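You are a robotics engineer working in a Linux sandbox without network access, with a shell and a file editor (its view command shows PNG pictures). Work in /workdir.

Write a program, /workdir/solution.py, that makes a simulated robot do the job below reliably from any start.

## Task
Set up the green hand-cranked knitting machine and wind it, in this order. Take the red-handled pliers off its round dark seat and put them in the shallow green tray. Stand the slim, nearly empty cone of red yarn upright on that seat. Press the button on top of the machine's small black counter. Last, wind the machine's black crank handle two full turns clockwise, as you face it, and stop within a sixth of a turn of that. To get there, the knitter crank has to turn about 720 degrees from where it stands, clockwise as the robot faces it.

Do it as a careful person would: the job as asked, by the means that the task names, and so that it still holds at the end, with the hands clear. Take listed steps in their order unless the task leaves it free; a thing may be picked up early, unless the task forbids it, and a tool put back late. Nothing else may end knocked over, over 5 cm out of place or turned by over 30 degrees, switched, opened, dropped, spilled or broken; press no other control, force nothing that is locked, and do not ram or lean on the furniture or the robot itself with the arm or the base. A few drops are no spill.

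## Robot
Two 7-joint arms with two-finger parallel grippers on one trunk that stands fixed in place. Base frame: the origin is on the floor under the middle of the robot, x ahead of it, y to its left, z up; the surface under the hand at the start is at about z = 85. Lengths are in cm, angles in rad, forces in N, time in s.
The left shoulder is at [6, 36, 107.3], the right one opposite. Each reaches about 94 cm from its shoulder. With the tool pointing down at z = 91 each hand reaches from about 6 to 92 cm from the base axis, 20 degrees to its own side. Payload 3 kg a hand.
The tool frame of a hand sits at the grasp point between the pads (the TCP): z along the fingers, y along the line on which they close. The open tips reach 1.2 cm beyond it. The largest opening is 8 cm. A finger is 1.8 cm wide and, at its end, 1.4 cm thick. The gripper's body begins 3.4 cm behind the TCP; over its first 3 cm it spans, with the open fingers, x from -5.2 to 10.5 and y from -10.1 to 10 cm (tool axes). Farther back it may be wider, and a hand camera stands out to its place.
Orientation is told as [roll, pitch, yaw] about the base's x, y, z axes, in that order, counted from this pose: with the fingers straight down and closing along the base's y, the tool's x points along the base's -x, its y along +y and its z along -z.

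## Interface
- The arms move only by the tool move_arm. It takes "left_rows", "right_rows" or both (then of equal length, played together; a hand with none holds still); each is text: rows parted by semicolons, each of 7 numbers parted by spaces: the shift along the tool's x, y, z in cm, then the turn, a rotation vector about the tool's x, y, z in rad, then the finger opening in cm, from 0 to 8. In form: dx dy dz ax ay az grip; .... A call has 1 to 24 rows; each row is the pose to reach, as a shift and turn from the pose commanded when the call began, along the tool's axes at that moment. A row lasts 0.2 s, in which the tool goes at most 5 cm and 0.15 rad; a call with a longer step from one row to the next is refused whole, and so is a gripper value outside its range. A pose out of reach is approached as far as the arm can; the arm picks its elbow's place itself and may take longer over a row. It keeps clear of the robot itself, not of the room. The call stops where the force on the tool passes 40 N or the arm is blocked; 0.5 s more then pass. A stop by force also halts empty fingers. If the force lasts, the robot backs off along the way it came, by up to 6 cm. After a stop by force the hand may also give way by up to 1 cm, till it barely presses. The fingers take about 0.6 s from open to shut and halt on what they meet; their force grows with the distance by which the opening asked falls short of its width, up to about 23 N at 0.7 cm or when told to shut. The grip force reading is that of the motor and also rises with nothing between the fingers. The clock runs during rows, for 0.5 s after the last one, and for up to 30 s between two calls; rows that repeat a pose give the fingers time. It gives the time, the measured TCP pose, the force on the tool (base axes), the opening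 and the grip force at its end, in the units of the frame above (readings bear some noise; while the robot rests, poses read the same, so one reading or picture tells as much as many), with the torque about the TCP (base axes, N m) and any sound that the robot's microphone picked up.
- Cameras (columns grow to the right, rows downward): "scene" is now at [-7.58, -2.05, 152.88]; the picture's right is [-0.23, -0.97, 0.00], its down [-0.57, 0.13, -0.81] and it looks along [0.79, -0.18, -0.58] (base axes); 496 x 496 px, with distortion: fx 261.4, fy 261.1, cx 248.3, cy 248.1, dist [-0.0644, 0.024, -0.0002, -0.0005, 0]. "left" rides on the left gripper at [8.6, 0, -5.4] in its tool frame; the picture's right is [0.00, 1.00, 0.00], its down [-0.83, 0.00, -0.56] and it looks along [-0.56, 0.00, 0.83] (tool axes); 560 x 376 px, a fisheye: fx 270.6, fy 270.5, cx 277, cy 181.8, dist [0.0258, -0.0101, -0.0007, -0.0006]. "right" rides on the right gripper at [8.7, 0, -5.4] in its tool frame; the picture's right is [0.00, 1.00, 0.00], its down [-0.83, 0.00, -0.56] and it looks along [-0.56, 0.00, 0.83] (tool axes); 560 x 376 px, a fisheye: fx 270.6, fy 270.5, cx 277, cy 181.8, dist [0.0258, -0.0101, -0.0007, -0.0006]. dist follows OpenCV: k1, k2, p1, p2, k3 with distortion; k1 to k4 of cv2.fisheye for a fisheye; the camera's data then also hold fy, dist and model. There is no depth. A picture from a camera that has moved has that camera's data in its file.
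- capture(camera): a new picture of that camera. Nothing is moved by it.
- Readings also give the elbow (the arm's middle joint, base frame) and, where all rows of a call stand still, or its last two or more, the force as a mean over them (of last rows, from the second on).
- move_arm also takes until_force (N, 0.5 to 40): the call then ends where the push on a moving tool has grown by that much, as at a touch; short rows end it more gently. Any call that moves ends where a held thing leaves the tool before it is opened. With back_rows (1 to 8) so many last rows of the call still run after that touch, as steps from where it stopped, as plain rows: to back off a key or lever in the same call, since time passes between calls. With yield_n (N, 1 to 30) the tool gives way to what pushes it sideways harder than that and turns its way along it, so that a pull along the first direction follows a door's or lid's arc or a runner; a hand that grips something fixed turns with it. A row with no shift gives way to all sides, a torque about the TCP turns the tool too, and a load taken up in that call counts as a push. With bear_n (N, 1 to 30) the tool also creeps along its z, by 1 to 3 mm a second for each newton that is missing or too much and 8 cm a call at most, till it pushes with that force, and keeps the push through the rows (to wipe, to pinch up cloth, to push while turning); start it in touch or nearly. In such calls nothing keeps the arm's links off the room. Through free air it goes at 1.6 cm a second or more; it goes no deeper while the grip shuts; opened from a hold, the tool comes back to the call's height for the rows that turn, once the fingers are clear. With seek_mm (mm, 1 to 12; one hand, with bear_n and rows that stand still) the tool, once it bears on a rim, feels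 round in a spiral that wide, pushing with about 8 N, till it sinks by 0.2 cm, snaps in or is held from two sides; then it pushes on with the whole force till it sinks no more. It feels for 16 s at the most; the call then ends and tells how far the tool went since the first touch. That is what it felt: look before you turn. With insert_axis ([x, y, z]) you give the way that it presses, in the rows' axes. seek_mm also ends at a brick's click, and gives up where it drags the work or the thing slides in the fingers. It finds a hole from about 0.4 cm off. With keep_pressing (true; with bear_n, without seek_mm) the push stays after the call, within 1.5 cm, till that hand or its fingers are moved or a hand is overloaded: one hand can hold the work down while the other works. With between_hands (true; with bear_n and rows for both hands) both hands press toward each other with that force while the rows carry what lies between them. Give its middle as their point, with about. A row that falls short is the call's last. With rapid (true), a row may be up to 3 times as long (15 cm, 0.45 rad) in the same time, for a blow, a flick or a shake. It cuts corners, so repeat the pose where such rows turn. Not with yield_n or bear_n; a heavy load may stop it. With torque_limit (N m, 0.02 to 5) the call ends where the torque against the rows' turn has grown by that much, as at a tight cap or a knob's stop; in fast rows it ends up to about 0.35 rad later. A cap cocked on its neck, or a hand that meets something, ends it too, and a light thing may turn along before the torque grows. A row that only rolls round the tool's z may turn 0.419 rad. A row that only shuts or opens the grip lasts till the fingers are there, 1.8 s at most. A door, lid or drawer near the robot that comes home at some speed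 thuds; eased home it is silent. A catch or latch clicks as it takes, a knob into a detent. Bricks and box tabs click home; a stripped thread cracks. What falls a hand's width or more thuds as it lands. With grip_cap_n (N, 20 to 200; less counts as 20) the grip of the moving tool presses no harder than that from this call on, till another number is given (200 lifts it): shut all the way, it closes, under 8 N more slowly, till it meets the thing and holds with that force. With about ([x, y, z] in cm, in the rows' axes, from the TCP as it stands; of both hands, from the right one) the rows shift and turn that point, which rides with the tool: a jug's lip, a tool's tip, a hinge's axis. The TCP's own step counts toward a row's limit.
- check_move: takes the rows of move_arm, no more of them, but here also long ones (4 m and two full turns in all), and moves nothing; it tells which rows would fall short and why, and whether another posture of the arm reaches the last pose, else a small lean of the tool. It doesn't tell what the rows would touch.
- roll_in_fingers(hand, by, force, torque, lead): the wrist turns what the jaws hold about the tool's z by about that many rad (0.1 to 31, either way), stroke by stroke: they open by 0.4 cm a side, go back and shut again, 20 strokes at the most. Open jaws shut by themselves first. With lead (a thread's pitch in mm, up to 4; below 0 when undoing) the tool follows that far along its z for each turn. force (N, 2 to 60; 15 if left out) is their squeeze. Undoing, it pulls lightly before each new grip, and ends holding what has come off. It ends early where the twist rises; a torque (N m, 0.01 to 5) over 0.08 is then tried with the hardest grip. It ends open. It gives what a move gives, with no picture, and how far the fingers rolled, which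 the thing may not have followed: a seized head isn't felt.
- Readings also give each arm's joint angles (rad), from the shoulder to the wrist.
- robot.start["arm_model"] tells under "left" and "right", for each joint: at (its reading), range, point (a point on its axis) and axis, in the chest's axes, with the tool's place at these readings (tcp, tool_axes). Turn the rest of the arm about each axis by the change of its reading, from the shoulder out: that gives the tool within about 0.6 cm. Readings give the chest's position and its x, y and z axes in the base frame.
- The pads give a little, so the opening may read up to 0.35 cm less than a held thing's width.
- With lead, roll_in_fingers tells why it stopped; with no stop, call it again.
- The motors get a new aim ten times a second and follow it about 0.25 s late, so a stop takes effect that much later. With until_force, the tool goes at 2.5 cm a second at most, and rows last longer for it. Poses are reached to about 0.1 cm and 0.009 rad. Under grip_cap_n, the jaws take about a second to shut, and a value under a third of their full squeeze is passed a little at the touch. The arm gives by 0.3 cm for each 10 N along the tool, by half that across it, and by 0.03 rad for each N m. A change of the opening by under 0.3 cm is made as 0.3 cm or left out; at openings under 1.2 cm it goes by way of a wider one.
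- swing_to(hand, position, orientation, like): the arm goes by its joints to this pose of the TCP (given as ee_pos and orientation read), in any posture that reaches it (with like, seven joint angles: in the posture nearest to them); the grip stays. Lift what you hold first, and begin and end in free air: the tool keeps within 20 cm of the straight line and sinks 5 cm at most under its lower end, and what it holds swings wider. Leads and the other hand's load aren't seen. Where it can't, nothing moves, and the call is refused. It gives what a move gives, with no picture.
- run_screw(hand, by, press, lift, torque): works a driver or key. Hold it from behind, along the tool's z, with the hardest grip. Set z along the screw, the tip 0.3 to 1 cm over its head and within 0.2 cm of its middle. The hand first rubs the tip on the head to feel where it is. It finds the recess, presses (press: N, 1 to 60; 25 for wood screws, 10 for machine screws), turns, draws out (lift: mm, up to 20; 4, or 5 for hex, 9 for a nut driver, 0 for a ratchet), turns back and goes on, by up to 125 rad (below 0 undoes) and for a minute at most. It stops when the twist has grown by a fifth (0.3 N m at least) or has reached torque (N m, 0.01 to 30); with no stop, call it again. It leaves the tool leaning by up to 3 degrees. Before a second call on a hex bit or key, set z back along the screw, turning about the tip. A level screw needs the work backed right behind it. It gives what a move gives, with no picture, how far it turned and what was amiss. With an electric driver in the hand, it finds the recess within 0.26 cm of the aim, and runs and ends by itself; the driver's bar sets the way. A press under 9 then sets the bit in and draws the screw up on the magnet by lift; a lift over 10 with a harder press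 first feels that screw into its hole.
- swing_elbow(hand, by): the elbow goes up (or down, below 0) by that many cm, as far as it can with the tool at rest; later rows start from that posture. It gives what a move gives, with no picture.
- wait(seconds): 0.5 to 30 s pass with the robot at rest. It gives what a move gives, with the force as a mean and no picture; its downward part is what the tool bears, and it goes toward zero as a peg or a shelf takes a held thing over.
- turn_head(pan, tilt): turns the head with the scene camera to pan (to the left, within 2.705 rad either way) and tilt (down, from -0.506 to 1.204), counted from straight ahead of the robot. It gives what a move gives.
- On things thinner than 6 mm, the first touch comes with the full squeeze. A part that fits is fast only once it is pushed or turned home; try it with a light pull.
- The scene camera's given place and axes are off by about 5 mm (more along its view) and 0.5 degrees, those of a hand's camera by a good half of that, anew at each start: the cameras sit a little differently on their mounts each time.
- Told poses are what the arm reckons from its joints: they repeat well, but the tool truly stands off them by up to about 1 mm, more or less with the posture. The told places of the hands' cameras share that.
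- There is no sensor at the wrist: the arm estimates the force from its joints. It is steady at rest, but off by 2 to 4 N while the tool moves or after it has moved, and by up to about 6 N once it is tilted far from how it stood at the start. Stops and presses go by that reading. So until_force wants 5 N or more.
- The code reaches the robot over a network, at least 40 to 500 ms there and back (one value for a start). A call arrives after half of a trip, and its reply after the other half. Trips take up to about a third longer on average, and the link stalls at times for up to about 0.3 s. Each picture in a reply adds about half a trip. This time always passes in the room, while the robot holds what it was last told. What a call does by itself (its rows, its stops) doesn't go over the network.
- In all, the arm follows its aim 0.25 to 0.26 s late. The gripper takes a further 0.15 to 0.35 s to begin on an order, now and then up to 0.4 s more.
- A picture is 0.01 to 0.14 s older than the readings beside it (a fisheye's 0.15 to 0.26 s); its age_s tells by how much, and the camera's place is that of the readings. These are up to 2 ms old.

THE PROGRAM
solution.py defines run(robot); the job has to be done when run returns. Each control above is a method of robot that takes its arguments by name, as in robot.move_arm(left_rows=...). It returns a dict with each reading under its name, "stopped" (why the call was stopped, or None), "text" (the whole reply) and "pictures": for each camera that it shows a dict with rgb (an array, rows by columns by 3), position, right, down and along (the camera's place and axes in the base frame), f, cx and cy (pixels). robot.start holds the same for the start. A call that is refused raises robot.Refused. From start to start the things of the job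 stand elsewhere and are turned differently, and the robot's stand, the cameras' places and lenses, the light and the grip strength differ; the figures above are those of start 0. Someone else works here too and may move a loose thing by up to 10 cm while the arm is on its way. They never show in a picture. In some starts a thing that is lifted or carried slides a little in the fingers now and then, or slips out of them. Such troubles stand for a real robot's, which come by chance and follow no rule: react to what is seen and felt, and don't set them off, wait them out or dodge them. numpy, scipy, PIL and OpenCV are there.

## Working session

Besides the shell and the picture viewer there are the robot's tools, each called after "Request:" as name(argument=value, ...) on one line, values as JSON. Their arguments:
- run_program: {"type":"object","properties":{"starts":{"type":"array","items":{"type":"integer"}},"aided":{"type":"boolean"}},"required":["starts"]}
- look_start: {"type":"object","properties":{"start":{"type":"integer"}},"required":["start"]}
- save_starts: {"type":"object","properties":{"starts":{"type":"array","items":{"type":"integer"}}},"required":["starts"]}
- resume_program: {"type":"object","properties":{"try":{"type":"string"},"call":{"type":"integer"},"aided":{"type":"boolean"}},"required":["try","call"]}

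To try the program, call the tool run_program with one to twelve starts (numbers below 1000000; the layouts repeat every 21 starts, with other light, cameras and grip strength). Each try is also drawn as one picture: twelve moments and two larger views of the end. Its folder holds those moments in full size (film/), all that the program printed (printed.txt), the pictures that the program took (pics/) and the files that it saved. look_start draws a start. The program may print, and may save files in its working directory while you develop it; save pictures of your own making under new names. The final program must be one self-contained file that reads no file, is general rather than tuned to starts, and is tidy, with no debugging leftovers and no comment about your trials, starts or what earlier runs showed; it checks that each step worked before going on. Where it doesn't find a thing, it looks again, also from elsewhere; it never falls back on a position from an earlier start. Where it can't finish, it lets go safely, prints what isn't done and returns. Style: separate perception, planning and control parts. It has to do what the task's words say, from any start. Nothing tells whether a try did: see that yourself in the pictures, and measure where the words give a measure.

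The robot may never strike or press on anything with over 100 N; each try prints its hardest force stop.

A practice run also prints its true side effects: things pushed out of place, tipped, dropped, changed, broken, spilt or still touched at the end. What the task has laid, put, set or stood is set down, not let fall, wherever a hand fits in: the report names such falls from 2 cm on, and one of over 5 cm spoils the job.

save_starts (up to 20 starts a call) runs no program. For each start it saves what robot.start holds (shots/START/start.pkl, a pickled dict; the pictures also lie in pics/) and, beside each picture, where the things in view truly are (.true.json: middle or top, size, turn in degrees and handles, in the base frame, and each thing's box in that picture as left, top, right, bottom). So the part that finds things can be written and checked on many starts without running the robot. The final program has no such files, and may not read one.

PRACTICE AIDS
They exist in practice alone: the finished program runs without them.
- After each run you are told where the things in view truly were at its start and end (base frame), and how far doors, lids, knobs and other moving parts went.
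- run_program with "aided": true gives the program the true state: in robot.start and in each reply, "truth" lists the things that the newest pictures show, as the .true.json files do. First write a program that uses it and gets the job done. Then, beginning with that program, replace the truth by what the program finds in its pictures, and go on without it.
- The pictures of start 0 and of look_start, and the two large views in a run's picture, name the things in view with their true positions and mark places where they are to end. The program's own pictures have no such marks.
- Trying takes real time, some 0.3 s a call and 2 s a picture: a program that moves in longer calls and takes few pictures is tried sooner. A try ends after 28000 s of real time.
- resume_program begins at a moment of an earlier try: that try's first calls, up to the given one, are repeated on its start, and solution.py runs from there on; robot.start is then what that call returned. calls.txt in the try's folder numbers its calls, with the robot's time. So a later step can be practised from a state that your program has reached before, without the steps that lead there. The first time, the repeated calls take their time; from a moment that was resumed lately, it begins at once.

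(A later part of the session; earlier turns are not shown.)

```bash
cd /workdir && cat src/c_plan.py
```

```text
# =============================================================================
# Planning: arm kinematics, clearances, and the moves of each step
# =============================================================================

@dataclass
class Scene:
    """What is known of the bench."""
    machine: Pose = None
    tray: Pose = None
    cone: Pose = None
    pliers: Pose = None
    spread: float = 0.0  # of the pliers' handles
    crank: float = 0.0
    snags: tuple = ()    # spheres where the fingers have met something unforeseen


UPPER_ARM, FOREARM, WRIST = np.array([(8.25, 0, 31.6), (-8.25, 0, 38.4), (-8.8, 0, 20.7)])
PARKED = np.array([-0.55, -0.7, 0.0, 2.2, 0.0, 1.64, 0.0])
JOINT_COST = np.array([1.0, 1.0, 0.8, 0.7, 0.6, 0.5, 0.25])
WORK_SPACE = np.array([(6.0, -92.0, 60.0), (130.0, 92.0, 175.0)])  # that the hands do not leave
CAMERA_PLACE = np.array([8.6, 0.0, -5.4])
FINGER_REACH, OPEN = 1.2, 8.0

# Spheres that cover the arm, by link and in its axes, and the gripper, in the tool's axes.
LINK_SPHERES = {
    2: np.vstack([beads((0, 0, 10), (0, 0, 22), 2, 7.0), beads((8.25, -5, 31.6), (8.25, 5, 31.6), 2, 7.0)]),
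    3: beads((-8.25, 0, 9), (-8.25, 0, 21), 3, 6.8),
    4: np.vstack([beads((0, y, -11), (0, y, 0), 3, 5.0) for y in (-7.5, 7.5)] + [(0, 0, 0, 6.0)]),
}
HAND_SPHERES = np.vstack(
    [beads((x, -9.2, -4.3), (x, 9.2, -4.3), 9, 0.9) for x in (-1.2, 1.2)]
    + [beads((0, -8, z), (0, 8, z), 6, 2.4) for z in (-6.0, -9.5)]
    + [beads((0, -6.5, -12.3), (0, 6.5, -12.3), 2, 2.6), beads((0, 0, -13), (0, 0, -25), 4, 5.0),
       beads((-4.8, -1.1, -4.9), (-4.8, 1.1, -4.9), 3, 0.6), (-4.0, 0, -6.8, 1.8),
       (9.0, 0, -6.4, 2.1), (5.5, 0, -8.0, 1.6)])


def finger_spheres(gap):
    shape = [(x, y, 0.85, 0.35) for x in (-0.55, 0.55) for y in (0.35, 1.05)]
    shape += [(0, 0.9, -0.6, 0.9), (0, 1.5, -2.4, 1.1)]
    return np.array([(x, side * (gap / 2 + y), z, r) for x, y, z, r in shape for side in (-1, 1)])


def carried(spheres, places, axes):
    """Spheres given in a moving frame, at each of its places and axes."""
    centres = places[..., None, :] + spheres[:, :3] @ np.swapaxes(axes, -1, -2)
    return np.concatenate([centres, np.broadcast_to(spheres[:, 3:], centres.shape[:-1] + (1,))], -1)


def along(path, spheres):
    return carried(spheres, np.array([pose.p for pose in path]), np.array([pose.R for pose in path]))


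def gap_between(these, those):
    return (cdist(these[:, :3], those[:, :3]) - these[:, 3:] - those[:, 3]).min()


def line(start, end, step=2.5, turn_step=0.11):
    """Evenly spaced poses after start, up to end."""
    twist = rotvec(start.R.T @ end.R)
    count = int(max(1, np.ceil(start.distance(end) / step), np.ceil(np.linalg.norm(twist) / turn_step)))
    return [Pose(start.p + t * (end.p - start.p), start.R @ rotation(t * twist))
            for t in np.arange(1, count + 1) / count]


class Arm:
    """Kinematics of one arm; joint angles may come as arrays of postures."""

    def __init__(self, hand, model, chest):
        self.hand, self.sign = hand, np.sign(model["axis"][0][2])
        self.shoulder = np.array(chest) + model["point"][0]
        self.low, self.high = np.array(model["range"]).T

    def links(self, q):
        """Place and axes of each link; the last is the tool."""
        place, axes, links = np.broadcast_to(self.shoulder, q.shape[:-1] + (3,)), np.eye(3), []
        for joint, offset in enumerate((None, None, None, UPPER_ARM, FOREARM, None, WRIST)):
            if offset is not None:
                place = place + axes @ offset
            axes = axes @ (turn(1, q[..., joint]) if joint % 2 else turn(2, self.sign * q[..., joint]))
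            links.append((place, axes))
        return links

    def tool(self, q):
        return Pose(*self.links(q)[-1])

    def spheres(self, q, extra=None):
        """Spheres that cover the arm, and those given in the tool's axes."""
        links = self.links(q)
        parts = [carried(spheres, *links[i]) for i, spheres in LINK_SPHERES.items()]
        return np.concatenate(parts + ([] if extra is None else [carried(extra, *links[-1])]), -2)

    def slack(self, q):
        """How far the nearest joint is from its limit, or the elbow from being stretched."""
        return np.minimum(np.minimum(q - self.low, self.high - q).min(-1), q[..., 3] - 0.5)

    def postures(self, pose, spacing=0.06):
        """All postures that reach a pose, one set for each of a row of angles of the last joint."""
        q7 = np.arange(self.low[6], self.high[6], spacing)
        hand = pose.R @ turn(2, -self.sign * q7)
        reach = pose.p - hand @ WRIST - self.shoulder
        upper, fore = np.linalg.norm(UPPER_ARM), np.linalg.norm(FOREARM)
        bend = ((reach ** 2).sum(1) - upper ** 2 - fore ** 2) / (2 * upper * fore)
        q4 = np.arccos(UPPER_ARM @ FOREARM / upper / fore) + np.arccos(np.clip(bend, -1, 1))
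        in_fore, in_hand = turn(1, -q4) @ UPPER_ARM + FOREARM, np.einsum("nji,nj->ni", hand, reach)
        pitch = in_fore[:, 2] / np.hypot(in_hand[:, 0], in_hand[:, 2])
        found = []
        for wrist, flip in itertools.product((1, -1), repeat=2):
            q6 = wrist * np.arccos(np.clip(pitch, -1, 1)) - np.arctan2(in_hand[:, 0], in_hand[:, 2])
            roll = bearing(in_fore.T) - bearing(np.einsum("nij,nj->in", turn(1, q6), in_hand))
            m = hand @ turn(1, -q6) @ turn(2, -roll) @ turn(1, -q4)
            q = np.column_stack([self.sign * np.arctan2(flip * m[:, 1, 2], flip * m[:, 0, 2]),
                                 flip * np.arccos(np.clip(m[:, 2, 2], -1, 1)),
                                 self.sign * np.arctan2(flip * m[:, 2, 1], -flip * m[:, 2, 0]),
                                 q4, self.sign * roll, q6, q7])
            middle = (self.low + self.high) / 2
            q = wrap(q - middle) + middle
            found.append(q[(np.abs(bend) < 1) & (np.abs(pitch) < 1) & (self.slack(q) > 0.1)])
        return np.vstack(found)

    def follow(self, q, path):
        """The postures through which the arm goes along a path, and for which starts it keeps up."""
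        trail, good = [q], np.ones(len(q), bool)
        for pose in path:
            for _ in range(3):
                links = self.links(q)
                place, axes = links[-1]
                hinges = [m[..., 1] if i % 2 else self.sign * m[..., 2] for i, (_, m) in enumerate(links)]
                hinges, levers = np.stack(hinges, -1), np.stack([place - p for p, _ in links], -1)
                jacobian = np.concatenate([np.cross(hinges, levers, axis=1) / 100, hinges], 1)
                error = np.hstack([(pose.p - place) / 100, np.cross(axes, pose.R[None], axis=1).sum(-1) / 2])
                square = jacobian @ np.swapaxes(jacobian, 1, 2) + 1e-5 * np.eye(6)
                q = q + (np.swapaxes(jacobian, 1, 2) @ np.linalg.solve(square, error[..., None]))[..., 0]
            good &= (np.abs(error).max(1) < 0.003) & (self.slack(q) > 0.08) & (np.abs(q - trail[-1]).max(1) < 0.4)
            trail.append(q)
            if not good.any():
                break
        return np.array(trail), good


def aimed(heading, tilt, camera_over):
    """Tool axes tilted from straight down toward a heading, the fingers closing level."""
    return turn(2, heading) @ turn(1, -tilt) @ FINGERS_DOWN @ turn(2, np.pi * camera_over)


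def resting(axes, point, level, gap=OPEN):
    """The tool pose whose open fingertips stand about a point, just above a surface."""
    tips = carried(finger_spheres(gap), np.zeros(3), axes)
    x, y, _ = point - 0.7 * axes[:, 2]
    return Pose((x, y, level + 0.2 - (tips[:, 2] - tips[:, 3]).min()), axes)


@dataclass(frozen=True)
class Grip:
    """A way to take a thing. The poses are the tool's, in the thing's own axes."""
    reach: Pose        # where the open fingers go
    hold: Pose         # once they are shut, which may settle the thing between them
    opening: float     # to come with
    release: float     # opening that lets go
    width: float       # of what lies between the shut pads
    shape: np.ndarray  # spheres that cover the held thing, in its own axes
    sag: float = 0.0   # by which it may hang lower than that

    @property
    def load(self):
        """The held thing's spheres in the tool's axes."""
        return np.column_stack([self.hold.local(self.shape[:, :3]), self.shape[:, 3]])


class Cargo:
    """A thing to be carried."""
    name: str
    heights: tuple  # over the seat, at which it may be carried
    pulls: tuple    # lengths by which it may be slid
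    leeway: float   # by which the hand may stop short of a grip

    def stations(self, tool):
        """The poses at which the hand stops to look on its way to a grip, far ones first."""
        raise NotImplementedError

    def grips(self, scene):
        """(cost, grip) pairs for carrying it."""
        raise NotImplementedError

    def pinches(self, scene, shoulder):
        """(cost, grip) pairs that are good enough for sliding it."""
        raise NotImplementedError

    def hardship(self, pose, scene, shoulder, room):
        """How hard it is to take at a pose."""
        raise NotImplementedError

    def goals(self, scene, grip):
        """(cost, pose) pairs at which it is in its place."""
        raise NotImplementedError

    def arrived(self, scene):
        raise NotImplementedError

    def approach(self, tool, step=2.0):
        stops = [*self.stations(tool), tool]
        return stops[:1] + [pose for a, b in zip(stops, stops[1:]) for pose in line(a, b, step)]


class Pliers(Cargo):
    name, heights, pulls, leeway = "pliers", (3.0, 5.0, 9.0, 18.0), (7, 4), 0.6
    HANDLES = np.array([(x, side * y, z) for x, y, z, _ in PLIERS_HANDLE for side in (1, -1)])
    # Where they can be gripped, best first: cost, x, and the halves that lie between the pads.
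    SITES = ((0.0, 0.2, (1, -1)), (2.0, -2.0, (1, -1)), (4.0, -4.0, (1, -1)), (5.0, -3.0, (1,)), (5.0, -3.0, (-1,)))
    # Where they can be pinched to slide them: cost, x, the most skew, the opening to come with.
    PINCHES = ((0.0, 4.8, 0.95, OPEN), (0.8, 5.8, 0.95, OPEN), (1.0, 5.4, 0.25, 4.6),
               (0.0, -0.3, 0.4, OPEN), (0.0, -4.5, 0.35, OPEN), (0.2, -6.5, 0.38, OPEN))
    # What the fingers and the hand need beside them for the best grip.
    ELBOW_ROOM = np.array([(0, side * y, z, r) for y, z, r in ((4, 1.7, 0), (8.5, 8, 2.5)) for side in (1, -1)])

    def stations(self, tool):
        return [tool.backed(way).moved(way * Z) for way in (6.0, 2.0)]

    @staticmethod
    def section(x, side, spread):
        """The sphere that covers one half at some place along it."""
        if x > PLIERS_HEAD[0][0]:
            radius = np.interp(x, *zip(*PLIERS_HEAD)) / 2
            y = -radius
        else:
            xs, ys, _, radii = np.array(PLIERS_HANDLE[::-1]).T
            y, radius = np.interp(x, xs, ys), np.interp(x, xs, radii)
        return np.array([*pliers_half(side, spread)((x, side * y, 0)), radius])

    def shape(self, spread):
        places = [*np.linspace(-8.05, 0.9, 10), *np.linspace(2.3, 8.2, 8)]
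        return np.array([self.section(x, side, spread) for x in places for side in (1, -1)])

    def grips(self, scene):
        """From above, across both halves, which shuts the pliers, or across one handle."""
        pliers, level = scene.pliers, scene.pliers.R[2, 2] > 0.999
        unrolled = turn(2, pliers.yaw) @ turn(1, -np.arcsin(pliers.R[2, 0]))
        for site_cost, x, sides in self.SITES:
            shuts = len(sides) == 2
            lying, held = (np.array([self.section(x, side, spread) for side in sides])
                           for spread in (scene.spread, 0.0 if shuts else scene.spread))
            span, width = (np.ptp(spheres[:, 1]) + 2 * spheres[0, 3] for spheres in (lying, held))
            site, contacts = held[:, :3].mean(0), pliers(lying[:, :3])
            frame = Pose((*contacts.mean(0)[:2], contacts[:, 2].min()), unrolled) * Pose(-site)
            airy = contacts[:, 2].min() - surface_under(contacts.mean(0), scene.machine, scene.tray)
            depth, shape = np.clip(airy - 0.1, 0.5, 1.4), self.shape(0.0 if shuts else scene.spread)
            if level:
                depth = PLIERS_RISE
            sag = 0.0 if level and abs(x) < 1 else 2.0
            openings = [opening for opening in (span + 3.2, span + 1.3)[len(sides) == 1:] if opening < OPEN + 2]
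            for opening, pitch, roll, over in itertools.product(
                    np.minimum(openings, OPEN), np.radians(np.arange(-36, 37, 6)),
                    np.radians([0, -4, 4]), (True, False)):
                hold = resting(turn(0, roll) @ aimed(0, pitch, over), site, -depth, opening)
                yield (site_cost + 2.5 * abs(pitch) + 20 * abs(roll) + 0.8 * (opening < span + 2),
                       Grip(pliers.inverse() * frame * hold, hold, opening, min(opening, width + 1.5),
                            width, shape, sag))

    def pinches(self, scene, shoulder):
        """Also askew and far from their middle; the fingers turn the pliers as they shut."""
        pliers, shape = scene.pliers, self.shape(0.0)
        for (site_cost, site, most_skew, opening), share, half_turn, pitch, roll, over in itertools.product(
                self.PINCHES, (0, -0.5, 0.5, -0.65, 0.65, -0.8, 0.8, -1, 1), (0, np.pi),
                np.radians([0, 15, 25, 35, 42, 47, 51]), np.radians([0, -3, 3, -6, 6]), (True, False)):
            point, skew = pliers(site * X), share * most_skew
            if abs(wrap(pliers.yaw + skew + half_turn - bearing(point - shoulder))) < (1.3 if pitch else np.pi / 2):
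                level = max(point[2] - PLIERS_RISE, surface_under(point, scene.machine, scene.tray))
                axes = turn(2, pliers.yaw + skew + half_turn) @ turn(0, roll) @ aimed(0, pitch, over)
                pinch = resting(axes, point, level, opening)
                pinched = Pose(point, turn(2, skew) @ pliers.R) * Pose(-site * X)
                _, y, _, radius = self.section(site, 1, 0.0)
                yield (site_cost + 1.5 * share ** 2 + pitch + 4 * abs(roll),
                       Grip(pliers.inverse() * pinch, pinched.inverse() * pinch,
                            opening, min(opening, 6.2), 2 * (abs(y) + radius), shape))

    def hardship(self, pose, scene, shoulder, room):
        remoteness = max(np.hypot(*(pose.p - shoulder)[:2]) - 62, 0)
        askew = abs(wrap(2 * (bearing(pose.p - shoulder) - pose.yaw))) / 2
        astride_seat = max(2.5 - abs(np.hypot(*scene.machine.local(pose(X))[:2]) - SEAT_RADIUS), 0)
        crowding = max(2 - room.clearance(carried(self.ELBOW_ROOM, pose.p, turn(2, pose.yaw))), 0)
        return 0.3 * remoteness + 3 * askew * min(remoteness / 5, 1) + astride_seat + 1.5 * crowding

    def goals(self, scene, grip):
        """On the tray's floor; the more room round them, the cheaper."""
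        tips = along([grip.hold], finger_spheres(grip.release))[0]
        height = TRAY_FLOOR + max(PLIERS_RISE, 0.2 - (tips[:, 2] - tips[:, 3]).min())
< truncated lines 287-485 >
...5 - 2 * self.variety
        at_ends = np.minimum(margin(ends) - 0.7, wanted)

        def free(a, b):
            q = np.linspace(a, b, int(np.abs(b - a).max() / 0.04) + 2)
            away = np.abs(q[:, None] - ends).max(-1)
            return (margin(q) > np.minimum((at_ends + 6 * away).min(1), wanted)).all()

        if free(start, goal):
            return [goal]
        options = []
        for inward, up in ((8, 10), (18, 18)):
            near = [self.withdrawn(q, inward, up) for q in ends]
            far = [self.withdrawn(q, 8, 14) for q in near]
            options += [near[1:], near[:1], near, [far[1], near[1]], [near[0], far[0]]]
        for count, spread in ((1, 0.2), (1, 0.5), (2, 0.3), (2, 0.8)):
            batch = []
            for _ in range(60):
                shares = np.sort(self.random.random(count))[:, None]
                vias = start + shares * (goal - start) + self.random.normal(0, spread, (count, 7))
                vias[:, 1] -= self.random.random(count) * 0.9 * np.sign(vias[:, 1] + 0.8)
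                batch.append(list(np.clip(vias, self.arm.low + 0.15, self.arm.high - 0.15)))
            options += sorted(batch, key=lambda v: (np.abs(np.diff([start, *v, goal], axis=0)) @ JOINT_COST).sum())
        for vias in options:
            stops = [start, *vias, goal]
            if (margin(np.array(stops))[1:-1] > wanted).all() and all(free(a, b) for a, b in zip(stops, stops[1:])):
                return stops[1:]
        return None

    def viewpoints(self, target, distance):
        """(cost, posture) pairs from which the hand's camera has a free view of a point, best first."""
        room, found = self.room(), []
        for side, slant, over in itertools.product((0, -0.6, 0.6, -1.3, 1.3), (0.2, 0.45, 0.7, 0.95), (True, False)):
            sight = turn(2, self.outward(target) + side) @ turn(1, -slant) @ -Z
            axes = aimed(self.outward(target) + side, slant + (0.72 if over else -0.72), over)
            eye = target - distance * sight
            pose = Pose(eye - axes @ CAMERA_PLACE, axes)
            if (self.hand_fits(room, [pose], OPEN, 5, 5)
                    and room.clearance(beads(eye, target - 11 * sight, 8, 3.5)) > 0
                    and (start := self.best_start(room, [pose]))):
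                found.append((start[0] + 1.5 * slant + 0.4 * abs(side), start[1]))
        return sorted(found, key=lambda option: option[0])

    def visit(self, cargo, tool, gap, room, spare=0.05):
        """Cost and posture for coming at a tool pose from its standoff, or None."""
        path = cargo.approach(tool)
        if not len(self.arm.postures(tool)) or not self.hand_fits(room, path, gap, fingers=spare):
            return None
        return self.best_start(room, path)

    def carries(self, cargo, grip, start, end):
        """Ways to carry a thing from one tool pose to another, low and short ones first.

        Each is three legs: up, across, down. Ways that pass the standing cone closely come last.
        """
        room, cone = self.room(cargo.name), self.scene.cone
        load = np.vstack([grip.load, finger_spheres(grip.release)])
        rising = start.R @ end.R.T @ Z
        righting = unit(np.cross(rising, Z)) * np.arccos(np.clip(rising[2], -1, 1))
        spin = rotvec(end.R @ (rotation(righting) @ start.R).T)[2]
        middle = (start.p + end.p) / 2
        inward = unit((self.arm.shoulder - middle) * (1, 1, 0))
        vias = [middle] + [middle + reach * turn(2, angle) @ inward
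                           for reach in (8, 16, 26) for angle in np.arange(0, 6.2, np.pi / 4)]
        options = []
        for via, angle in itertools.product(vias, (spin, spin - np.copysign(2 * np.pi, spin))):
            if abs(angle) > 4.4:
                continue
            length = np.linalg.norm(via - start.p) + np.linalg.norm(end.p - via)
            shares = np.linspace(0, 1, int(max(length / 2.0, (abs(angle) + np.linalg.norm(righting)) / 0.09)) + 2)
            axes = turn(2, shares * angle) @ rotation(shares[:, None] * righting) @ start.R
            bend = (0, np.clip(np.linalg.norm(via - start.p) / max(length, 1e-3), 0.01, 0.99), 1)
            places = np.column_stack([np.interp(shares, bend, c) for c in zip(start.p, via, end.p)])
            hanging = carried(load, np.zeros_like(places), axes)
            places[:, 2] = room.floor + SEAT_TOP + grip.sag - (hanging[..., 2] - hanging[..., 3]).min(1)
            swept = carried(np.vstack([load, HAND_SPHERES]), places, axes)
            berth = np.inf if cargo is CONE else np.hypot(*(swept[..., :2] - cone(8 * Z)[:2]).T).min()
            options += [(length + 6 * height + 10 * abs(angle) + 4 * np.clip(10 - berth, 0, 5),
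                         places + height * Z, axes) for height in cargo.heights]
        for _, places, axes in sorted(options, key=lambda option: option[0]):
            if (room.clearance(carried(load, places, axes)).min() < 1.0
                    or room.clearance(carried(HAND_SPHERES, places, axes)).min() < 1.5):
                continue
            across = [Pose(p, R) for p, R in zip(places, axes)]
            up, down = line(start, across[0], 1.5), line(across[-1], end, 1.5)
            if room.clearance(along(up + down, HAND_SPHERES)).min() > 0.2:
                yield up, across[1:], down

    def landings(self, cargo, grip, start):
        """(cost, tool pose, posture) in which a grip can set a thing down at one of its goals, best first."""
        room, found = self.room(cargo.name), []
        for cost, goal in cargo.goals(self.scene, grip):
            tool = goal * grip.hold
            if visit := self.visit(cargo, tool, grip.release, room):
                found.append((cost + visit[0] + 0.3 * start.angle(tool), tool, visit[1]))
        return sorted(found, key=lambda landing: landing[0])

    def picks(self, cargo, spare, count=25):
        """The best (cost, posture, grip) for taking a thing; room beside the fingers counts."""
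        pose, room, found = getattr(self.scene, cargo.name), self.room(), []
        costs, grips = zip(*cargo.grips(self.scene))
        fingers = np.vstack([along([pose * grip.reach], finger_spheres(grip.opening)) for grip in grips])
        costs = np.array(costs) + 8 * np.maximum(0.75 - room.clearance(fingers + (0, 0, 0.6, 0)), 0)
        costs[room.clearance(fingers) < spare] = np.inf
        for i in np.argsort(costs):
            if np.isinf(costs[i]) or (len(found) >= count and costs[i] > min(pick[0] for pick in found)):
                break
            if visit := self.visit(cargo, pose * grips[i].reach, grips[i].opening, room, spare):
                found.append((costs[i] + visit[0], visit[1], grips[i]))
        return sorted(found, key=lambda pick: pick[0])[:count]

    def transfer(self, cargo, spare=0.05):
        """The best pick from which a thing can be brought to a goal: (cost, posture, grip), or None.

        The fingers keep some room to spare; with less than none they may brush what lies beside it.
        """
        pose, free_room = getattr(self.scene, cargo.name), self.room(cargo.name)
        by_swing, tries = None, 0
        for cost, posture, grip in self.picks(cargo, spare):
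            tool = pose * grip.reach
            for end_cost, end, _ in self.landings(cargo, grip, tool)[:4]:
                by_swing = by_swing or (cost + end_cost + 5, posture, grip)
                for up, across, down in itertools.islice(self.carries(cargo, grip, tool, end), 0, 12, 4):
                    if start := self.best_start(free_room, cargo.approach(tool) + up + across + down):
                        return cost + end_cost, start[1], grip
                    tries += 1
            if tries > 40:
                break
        return by_swing

    def delivery(self, cargo, grip, start):
        """The way from the present pose to a goal with the thing in hand, as its three legs, or None."""
        for _, end, _ in self.landings(cargo, grip, start)[:8]:
            for up, across, down in itertools.islice(self.carries(cargo, grip, start, end), 16):
                if self.can_follow(up + across + down, cargo.name):
                    return up, across, down
        return None

    def drag(self, cargo):
        """Slide a thing to where it can be picked: (cost, posture, grip, path in the tool's axes), or None."""
        pose, room, free_room = getattr(self.scene, cargo.name), self.room(), self.room(cargo.name)
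        pinches = cargo.pinches(self.scene, self.arm.shoulder)
        for cost, grip in sorted(pinches, key=lambda option: option[0] + self.variety * self.random.random()):
            pinch, load = pose * grip.reach, grip.load
            if (gap_between(load, HAND_SPHERES) < 0.15 or not self.hand_fits(room, [pinch], grip.opening)
                    or gap_between(replace(grip, hold=grip.reach).load, finger_spheres(grip.opening)) < 0.3
                    or not len(self.arm.postures(pinch))):
                continue
            approach = cargo.approach(pinch, 1.0)
            if not self.hand_fits(room, approach, grip.opening) or not self.best_start(free_room, approach):
                continue
            for end in self.drag_ends(cargo, pinch, grip, free_room):
                slide = line(pinch, end, 1.0, 0.06)
                gaps = free_room.clearance(along([pinch, *slide], load) + (0, 0, 1.5, 0.5))
                if (gaps.min() > min(gaps[0] - 0.1, 0.3) and self.hand_fits(free_room, slide, grip.opening)
                        and (start := self.best_start(free_room, approach + slide))):
                    return cost + start[0], start[1], grip, [pinch.inverse() * pose for pose in slide]
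        return None

    def drag_ends(self, cargo, pinch, grip, room):
        """Tool poses that leave a pinched thing clearly easier to take, best first."""
        def hardship(tool):
            return cargo.hardship(tool * grip.hold.inverse(), self.scene, self.arm.shoulder, room)

        ends = [Pose(pinch.p - pull * turn(2, self.outward(pinch.p) + swerve) @ X, turn(2, twist) @ pinch.R)
                for pull in cargo.pulls for swerve in np.arange(-3, 3.1, 0.5) for twist in (0, 0.35, -0.35, 0.7, -0.7)]
        bar = hardship(pinch) - 1
        options = [(hardship(end) + 0.5 * end.angle(pinch), end) for end in ends]
        return [end for cost, end in sorted(options, key=lambda option: option[0]) if cost < bar][:40]

    def press(self, button):
        """The shut fingers over the button: (cost, posture, pose with their tip on it), or None."""
        room, options = self.room("button"), []
        for heading, pitch, over in itertools.product(np.arange(-3, 3.2, 0.5), (0, 0.15, 0.3, 0.45), (True, False)):
            axes = aimed(self.outward(button) + heading, pitch, over)
            low_edge = -np.sign(axes[2, 0]) * min(4 * pitch, 0.7)
            tool = Pose(button - axes @ (low_edge, 0, FINGER_REACH), axes)
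            path = [tool.moved(9 * Z), *line(tool.moved(9 * Z), tool)]
            spare = room.clearance(along(path, HAND_SPHERES)).min()
            if spare > 1.5 and (start := self.best_start(room, path)):
                options.append((start[0] + 4 * pitch + 0.5 * max(3.5 - spare, 0), start[1], tool))
        return min(options, key=lambda option: option[0], default=None)

    def winding(self, angle, span):
        """How to hold the hand for winding on from an angle: (cost, posture, fork), or None."""
        room, options = self.room("crank"), []
        holds = [(3 * abs(droop - 0.3) + 3 * abs(swivel), droop, swivel)
                 for droop in (0.2, 0.35, 0.5, 0.62) for swivel in (0, -0.2, 0.2, -0.4, 0.4)]
        for cost, droop, swivel in sorted(holds):
            if options and min(option[0] for option in options) < cost + 1.5:
                break
            fork = Fork(self.scene.machine, droop, swivel)
            path = [fork.waiting(angle), *fork.entry(angle)]
            for start, end in fork.strokes(angle, angle + span):
                path += fork.reset(path[-1], start, end) + fork.stroke(start, end)
            path += fork.exit(path[-1])
            if self.hand_fits(room, path, Fork.GAP, 1.3, 1.3) and (start := self.best_start(room, path)):
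                options.append((cost + start[0], start[1], fork))
        return min(options, key=lambda option: option[0], default=None)


@dataclass(frozen=True)
class Fork:
    """The open fingers round the crank's handle.

    The handle does not spin on its pin, so it is held loosely and the hand rolls with it, one pad
    always pushing square on. Twice a turn, with the handle at one side, the hand rolls back.
    """
    machine: Pose
    droop: float
    swivel: float
    GAP, DEPTH = 6.0, 1.7

    def at(self, angle, roll=0.0):
        """The tool centred on the handle."""
        axes = aimed(self.swivel, np.pi / 2 - self.droop, True) @ turn(2, roll)
        return self.machine * Pose(handle_point(angle, HANDLE_END + self.DEPTH), axes)

    def pushing(self, angle, roll):
        """The tool with its trailing pad against the handle."""
        tool = self.at(angle, roll)
        ahead = tool.R[:, 1] * np.sign(tool.R[:, 1] @ self.machine.R @ (0, np.cos(angle), np.sin(angle)))
        slope = ahead @ self.machine.R[:, 0]
        upright_share = np.sqrt(1 - slope ** 2)
        bulk = max(self.DEPTH * slope + HANDLE_RADIUS * upright_share,
                   (HANDLE_RADIUS - FINGER_REACH * slope) / upright_share)
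        return tool.moved((self.GAP / 2 - bulk) * ahead)

    def waiting(self, angle):
        return self.at(angle).moved(self.machine.R @ (-5.5, 0, 3))

    def entry(self, angle):
        return line(self.waiting(angle), self.at(angle), 1.0)

    def exit(self, tool):
        angle = crank_angle(self.machine.local(tool.p))
        return line(tool, self.at(angle)) + line(self.at(angle), self.waiting(angle))

    @staticmethod
    def strokes(angle, goal):
        sides = np.pi * (np.arange(np.floor(angle / np.pi), goal / np.pi + 1) + 0.5)
        stops = [angle, *sides[(sides > angle + 0.4) & (sides < goal - 0.4)], goal]
        return list(zip(stops, stops[1:]))

    @staticmethod
    def level_angle(start, end):
        """The angle of a stroke at which the camera is on top."""
        return np.pi * np.round((start + end) / 2 / np.pi)

    def reset(self, tool, start, end):
        """Roll back round the resting handle, to where a stroke begins."""
        level, ready = self.at(start), self.at(start, start - self.level_angle(start, end))
        return line(tool, level, turn_step=0.13) + line(level, ready, turn_step=0.13)

    def stroke(self, start, end):
        """Push the handle from one angle to another, then centre the fingers on it again."""
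        level = self.level_angle(start, end)
        angles = np.linspace(start, end, int((end - start) / 0.11) + 2)
        path = [self.pushing(angle, angle - level) for angle in (start, *angles, end)]
        return path + line(path[-1], self.at(end, end - level), 1.0)
```

```bash
cd /workdir && sed -n 283,490p src/c_plan.py
```

```text
    def goals(self, scene, grip):
        """On the tray's floor; the more room round them, the cheaper."""
        tips = along([grip.hold], finger_spheres(grip.release))[0]
        height = TRAY_FLOOR + max(PLIERS_RISE, 0.2 - (tips[:, 2] - tips[:, 3]).min())
        for yaw, half_turn in itertools.product(np.radians([0, -18, 18, -27, 27]), (0, np.pi)):
            spheres = carried(grip.shape, np.zeros(3), turn(2, yaw + half_turn))
            low, high = (spheres[:, :2] - spheres[:, 3:]).min(0), (spheres[:, :2] + spheres[:, 3:]).max(0)
            spare = (TRAY_INNER - (high - low) / 2).min()
            if spare > 0.4:
                yield 4 * (1.3 - spare), scene.tray * Pose.flat(*(-(low + high) / 2), height, yaw + half_turn)

    def arrived(self, scene):
        in_tray = scene.tray.local(scene.pliers(self.shape(scene.spread)[:, :3]))
        return (np.abs(in_tray) < (*np.add(TRAY_INNER, 0.4), TRAY_RIM - 0.8)).all()


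class Cone(Cargo):
    name, heights, pulls, leeway = "cone", (2.0, 4.0, 8.0, 14.0), (11, 6), 1.1
    # The tool's tilt from the cone's axis, and how far below the top it can grip at that tilt.
    SITES = ((1.45, 5.0), (1.3, 4.0), (1.1, 2.9), (0.85, 2.1), (1.66, 5.0))
    # Where it can be pinched to slide it: height, the tool's tilts, whether the camera is toward its top.
    PINCHES = ((0.1, (1.9, 2.1, 2.3, 2.5), True), (15.8, (0.45, 0.65, 0.85, 1.1, 1.45), False),
               (15.8, (1.1, 1.45, 1.75, 1.95), True))
    SHAPE = np.vstack([(0, 0, z, cone_radius(z) - 0.1) for z in (4, 6.5, 9, 11.5, 13.5)]
                      + [np.column_stack([rings([(z, r)], count=10), np.full(10, s)])
                         for z, r, s in ((0.8, 2.9, 0.8), (14.8, 1.8, 0.8), (16.9, 1.35, 0.5))])

    def stations(self, tool):
        sideways = np.hypot(*tool.R[:2, 2]) ** 2
        return [tool.backed(back).moved(up * sideways * Z) for back, up in ((10.0, 10.0), (6.5, 1.5))]

    @staticmethod
    def headings(cone):
        """The sides of the cone from which the hand may come; a fallen one has its upper side at zero."""
        if upright(cone):
            return np.arange(0, 6.2, np.pi / 8)
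        return 0, -0.12, 0.12, -0.25, 0.25, -0.4, 0.4, -0.55, 0.55, -0.9, 0.9

    def grips(self, scene):
        """On the upper yarn, as deep as the hand allows."""
        short, cameras, openings = (0.0, [True], [OPEN]) if upright(scene.cone) else (0.4, [True, False], [OPEN, 7.0])
        for (tilt, depth), heading, over, opening in itertools.product(
                self.SITES, self.headings(scene.cone), cameras, openings):
            tool = Pose((CONE_HEIGHT - depth) * Z, aimed(heading, tilt, over)).backed(short)
            yield (0.6 * (5 - depth) + 2 * max(tilt - 1.5, 0) + 3 * (not over),
                   Grip(tool, tool, opening, OPEN, 2 * cone_radius(CONE_HEIGHT - max(depth, 2.6)), self.SHAPE))

    def pinches(self, scene, shoulder):
        """At either end."""
        for height, tilts, over in self.PINCHES:
            for tilt, heading in itertools.product(tilts, self.headings(scene.cone)):
                tool = Pose(height * Z, aimed(heading, tilt, over))
                yield (abs(tool.R[0, 1]) + 0.5 * abs(tilt - np.pi / 2),
                       Grip(tool, tool, OPEN, OPEN, 2 * cone_radius(height), self.SHAPE))

    def hardship(self, pose, scene, shoulder, room):
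        site = pose((CONE_HEIGHT - 5) * Z)
        remoteness = max(np.hypot(*(site - shoulder)[:2]) - 62, 0)
        crowding = max(16 - room.clearance(np.array([(*site[:2], room.floor + h, 0) for h in (17, 25)])), 0)
        by_counter = max(10 - np.hypot(*(site - scene.machine(BUTTON))[:2]), 0)
        return 0.3 * remoteness + 0.6 * crowding + 0.6 * by_counter

    def goals(self, scene, grip):
        for yaw in np.arange(0, 6.2, np.pi / 12):
            yield 0.0, scene.machine * Pose.flat(0, 0, SEAT_TOP, yaw)

    def arrived(self, scene):
        return upright(scene.cone) and np.hypot(*scene.machine.local(scene.cone.p)[:2]) < 2.2


PLIERS, CONE = Pliers(), Cone()


class Room:
    """Everything that one arm has to keep clear of, as boxes, upright drums, rods and spheres."""

    def __init__(self, scene, other_arm, without=()):
        m = scene.machine
        self.floor = m.p[2]
        self.boxes = [(m, *PLATE), (m, *GEARBOX), (m, *BOARD), (m, *WINDER),
                      (m, np.array(COUNTER[0]) - 0.2, np.array(COUNTER[1]) + 0.2),
                      (m, (22, -80, 0), (60, 200, 10)),  # the bench's back rail
                      (m, (-45, NEIGHBOUR_Y + 4, 0), (60, 200, 26)), (m, (-18, NEIGHBOUR_Y, 0), (60, 200, 60))]
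        self.drums = [(m((*HEAD_AXIS, 0)), *drum) for drum in HEAD_DRUMS] + [(m.p, 0, SEAT_TOP, SEAT_RADIUS)]
        self.rods = [(m(a), m(b), 1.5) for a, b in zip(MAST, MAST[1:])] + [(*m(WINDER_CRANK), 2.8)]
        self.bodies = [other_arm, *scene.snags]
        if "button" not in without:
            self.drums.append((m(BUTTON * (1, 1, 0)), 0, BUTTON[2], 1.3))
        if "crank" not in without:
            root = m(handle_point(scene.crank, HANDLE_ROOT))
            self.rods += [(m(handle_point(scene.crank, HANDLE_END + 1)), root, 2.0),
                          (root, m((HANDLE_ROOT, *CRANK_AXIS)), 2.0)]
        if scene.tray is not None:
            (a, b), (c, d) = np.array(TRAY_INNER) - 0.1, np.array(TRAY_OUTER) + 0.2
            self.boxes += [(scene.tray, (*low, 0), (*high, TRAY_RIM)) for low, high in
                           (((a, -d), (c, d)), ((-c, -d), (-a, d)), ((-c, b), (c, d)), ((-c, -d), (c, -b)))]
        for name, shape in (("pliers", PLIERS.shape(scene.spread)), ("cone", CONE.SHAPE)):
            if (pose := getattr(scene, name)) and name not in without:
                self.bodies.append(carried(shape, pose.p, pose.R))

    def clearance(self, spheres):
        """The smallest gap between each set of spheres and the room."""
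        shape, points = spheres.shape[:-1], spheres[..., :3].reshape(-1, 3)
        gap = points[:, 2] - self.floor

        def outside(*excess):
            return np.sqrt(sum(np.maximum(e, 0) ** 2 for e in excess)) + np.minimum(np.maximum.reduce(excess), 0)

        for pose, low, high in self.boxes:
            local = pose.local(points)
            gap = np.minimum(gap, outside(*np.maximum(low - local, local - high).T))
        for foot, low, high, radius in self.drums:
            x, y, z = (points - foot).T
            gap = np.minimum(gap, outside(np.hypot(x, y) - radius, np.maximum(low - z, z - high)))
        for a, b, radius in self.rods:
            t = np.clip((points - a) @ (b - a) / ((b - a) @ (b - a)), 0, 1)
            gap = np.minimum(gap, np.linalg.norm(points - a - t[:, None] * (b - a), axis=1) - radius)
        for body in self.bodies:
            near = (np.abs(points - body[:, :3].mean(0)) < np.ptp(body[:, :3], axis=0) + 16).all(1)
            if near.any():
                gap[near] = np.minimum(gap[near], (cdist(points[near], body[:, :3]) - body[:, 3]).min(1))
        return (gap.reshape(shape) - spheres[..., 3]).min(-1)


class Planner:
    """Plans for one arm, from the posture it is in. Later attempts at a step vary their choices."""

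    def __init__(self, arm, posture, scene, other_arm, attempt=0):
        self.arm, self.posture, self.scene, self.other_arm = arm, posture, scene, other_arm
        self.random, self.variety = np.random.default_rng(attempt), 0.3 * attempt

    def room(self, *without):
        return Room(self.scene, self.other_arm, without)

    def outward(self, point):
        return bearing(point - self.arm.shoulder)

    def self_clearance(self, q):
        """Gap between the wrist or hand and the robot's own arm base, upper arm and head post."""
        links = self.arm.links(q)
        ends = carried(np.array([(0, 0, -4, 11), (0, 0, -22, 10)]), *links[-1])
        base = np.hypot(*np.moveaxis(ends[..., :2] - self.arm.shoulder[:2], -1, 0))
        base = np.hypot(base, np.maximum(ends[..., 2] - self.arm.shoulder[2], 0)) - 12
        upper = np.linalg.norm(ends[..., :3] - (links[2][0] + 16 * links[2][1][..., 2])[..., None, :], axis=-1) - 9
        limbs = self.arm.spheres(q, HAND_SPHERES[-12:])
        post = np.hypot(limbs[..., 0] + 8, limbs[..., 1]) - limbs[..., 3] - 10
        return np.minimum((np.minimum(base, upper) - ends[..., 3]).min(-1), post.min(-1))

    def best_start(self, room, path, starts=None, least_gap=2.0):
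        """Cost and posture in which to begin a path so that the arm can follow it freely, or None."""
        if starts is None:
            starts = self.arm.postures(path[0])
            if not len(starts) or not len(self.arm.postures(path[-1])):
                return None
            starts = starts[room.clearance(self.arm.spheres(starts)) > 2]
            starts = starts[np.argsort(self.posture_cost(starts))[:60]]
            starts = starts[::max(1, len(starts) // 20)]
        if not len(starts):
            return None
        trail, good = self.arm.follow(starts, path)
        if not good.any():
            return None
        trail = trail[::-2][::-1, good]
        gap = np.minimum(room.clearance(self.arm.spheres(trail)), self.self_clearance(trail) + least_gap).min(0)
        cost = (self.posture_cost(starts[good]) + 0.3 * np.maximum(7 - gap, 0)
                + 4 * np.maximum(0.4 - self.arm.slack(trail).min(0), 0) + self.variety * self.random.random())
        cost[gap < least_gap] = np.inf
        return (cost.min(), starts[good][cost.argmin()]) if np.isfinite(cost.min()) else None

    def can_follow(self, path, *without):
        """Whether the arm gets along a path from its present posture."""
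        return self.best_start(self.room(*without), path, self.posture[None], 1.0) is not None

    def posture_cost(self, q):
        """Low for postures near the present one with the elbow up."""
        elbow = self.arm.links(q)[3][0][..., 2] - self.arm.shoulder[2]
        return (0.25 * np.abs(q - self.posture) @ JOINT_COST + 0.03 * np.maximum(15 - elbow, 0)
                + 0.3 * np.maximum(np.abs(q[..., [0, 2, 4]]) - 1.3, 0).sum(-1))

    def hand_fits(self, room, path, gap, body=0.3, fingers=0.05):
        return (room.clearance(along(path, HAND_SPHERES)).min() > body
                and room.clearance(along(path, finger_spheres(gap))).min() > fingers)

    def withdrawn(self, q, inward, up):
        """A posture with its hand drawn toward the shoulder and lifted, if the arm can do that."""
        tool = self.arm.tool(q)
        way = up * Z - inward * turn(2, self.outward(tool.p)) @ X
        trail, good = self.arm.follow(q[None], line(tool, tool.moved(way), 4.0))
        return trail[-1, 0] if good[0] else q

    def swing(self, goal, gap, load=None, without=()):
        """Postures that lead to a goal by straight joint moves through free air, or None."""
        room, start = self.room(*without), self.posture
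        extra = np.vstack([HAND_SPHERES, finger_spheres(gap)] + ([] if load is None else [load]))

        def margin(q):
            hand = self.arm.links(q)[-1][0]
            in_bounds = np.minimum(hand - WORK_SPACE[0], WORK_SPACE[1] - hand).min(-1)
            gaps = room.clearance(self.arm.spheres(q, extra)), self.self_clearance(q) + 4, in_bounds
            return np.minimum.reduce(gaps)

        ends = np.array([start, goal])
        wanted = 3.5 - 2 * self.variety
        at_ends = np.minimum(margin(ends) - 0.7, wanted)

        def free(a, b):
            q = np.linspace(a, b, int(np.abs(b - a).max() / 0.04) + 2)
            away = np.abs(q[:, None] - ends).max(-1)
```

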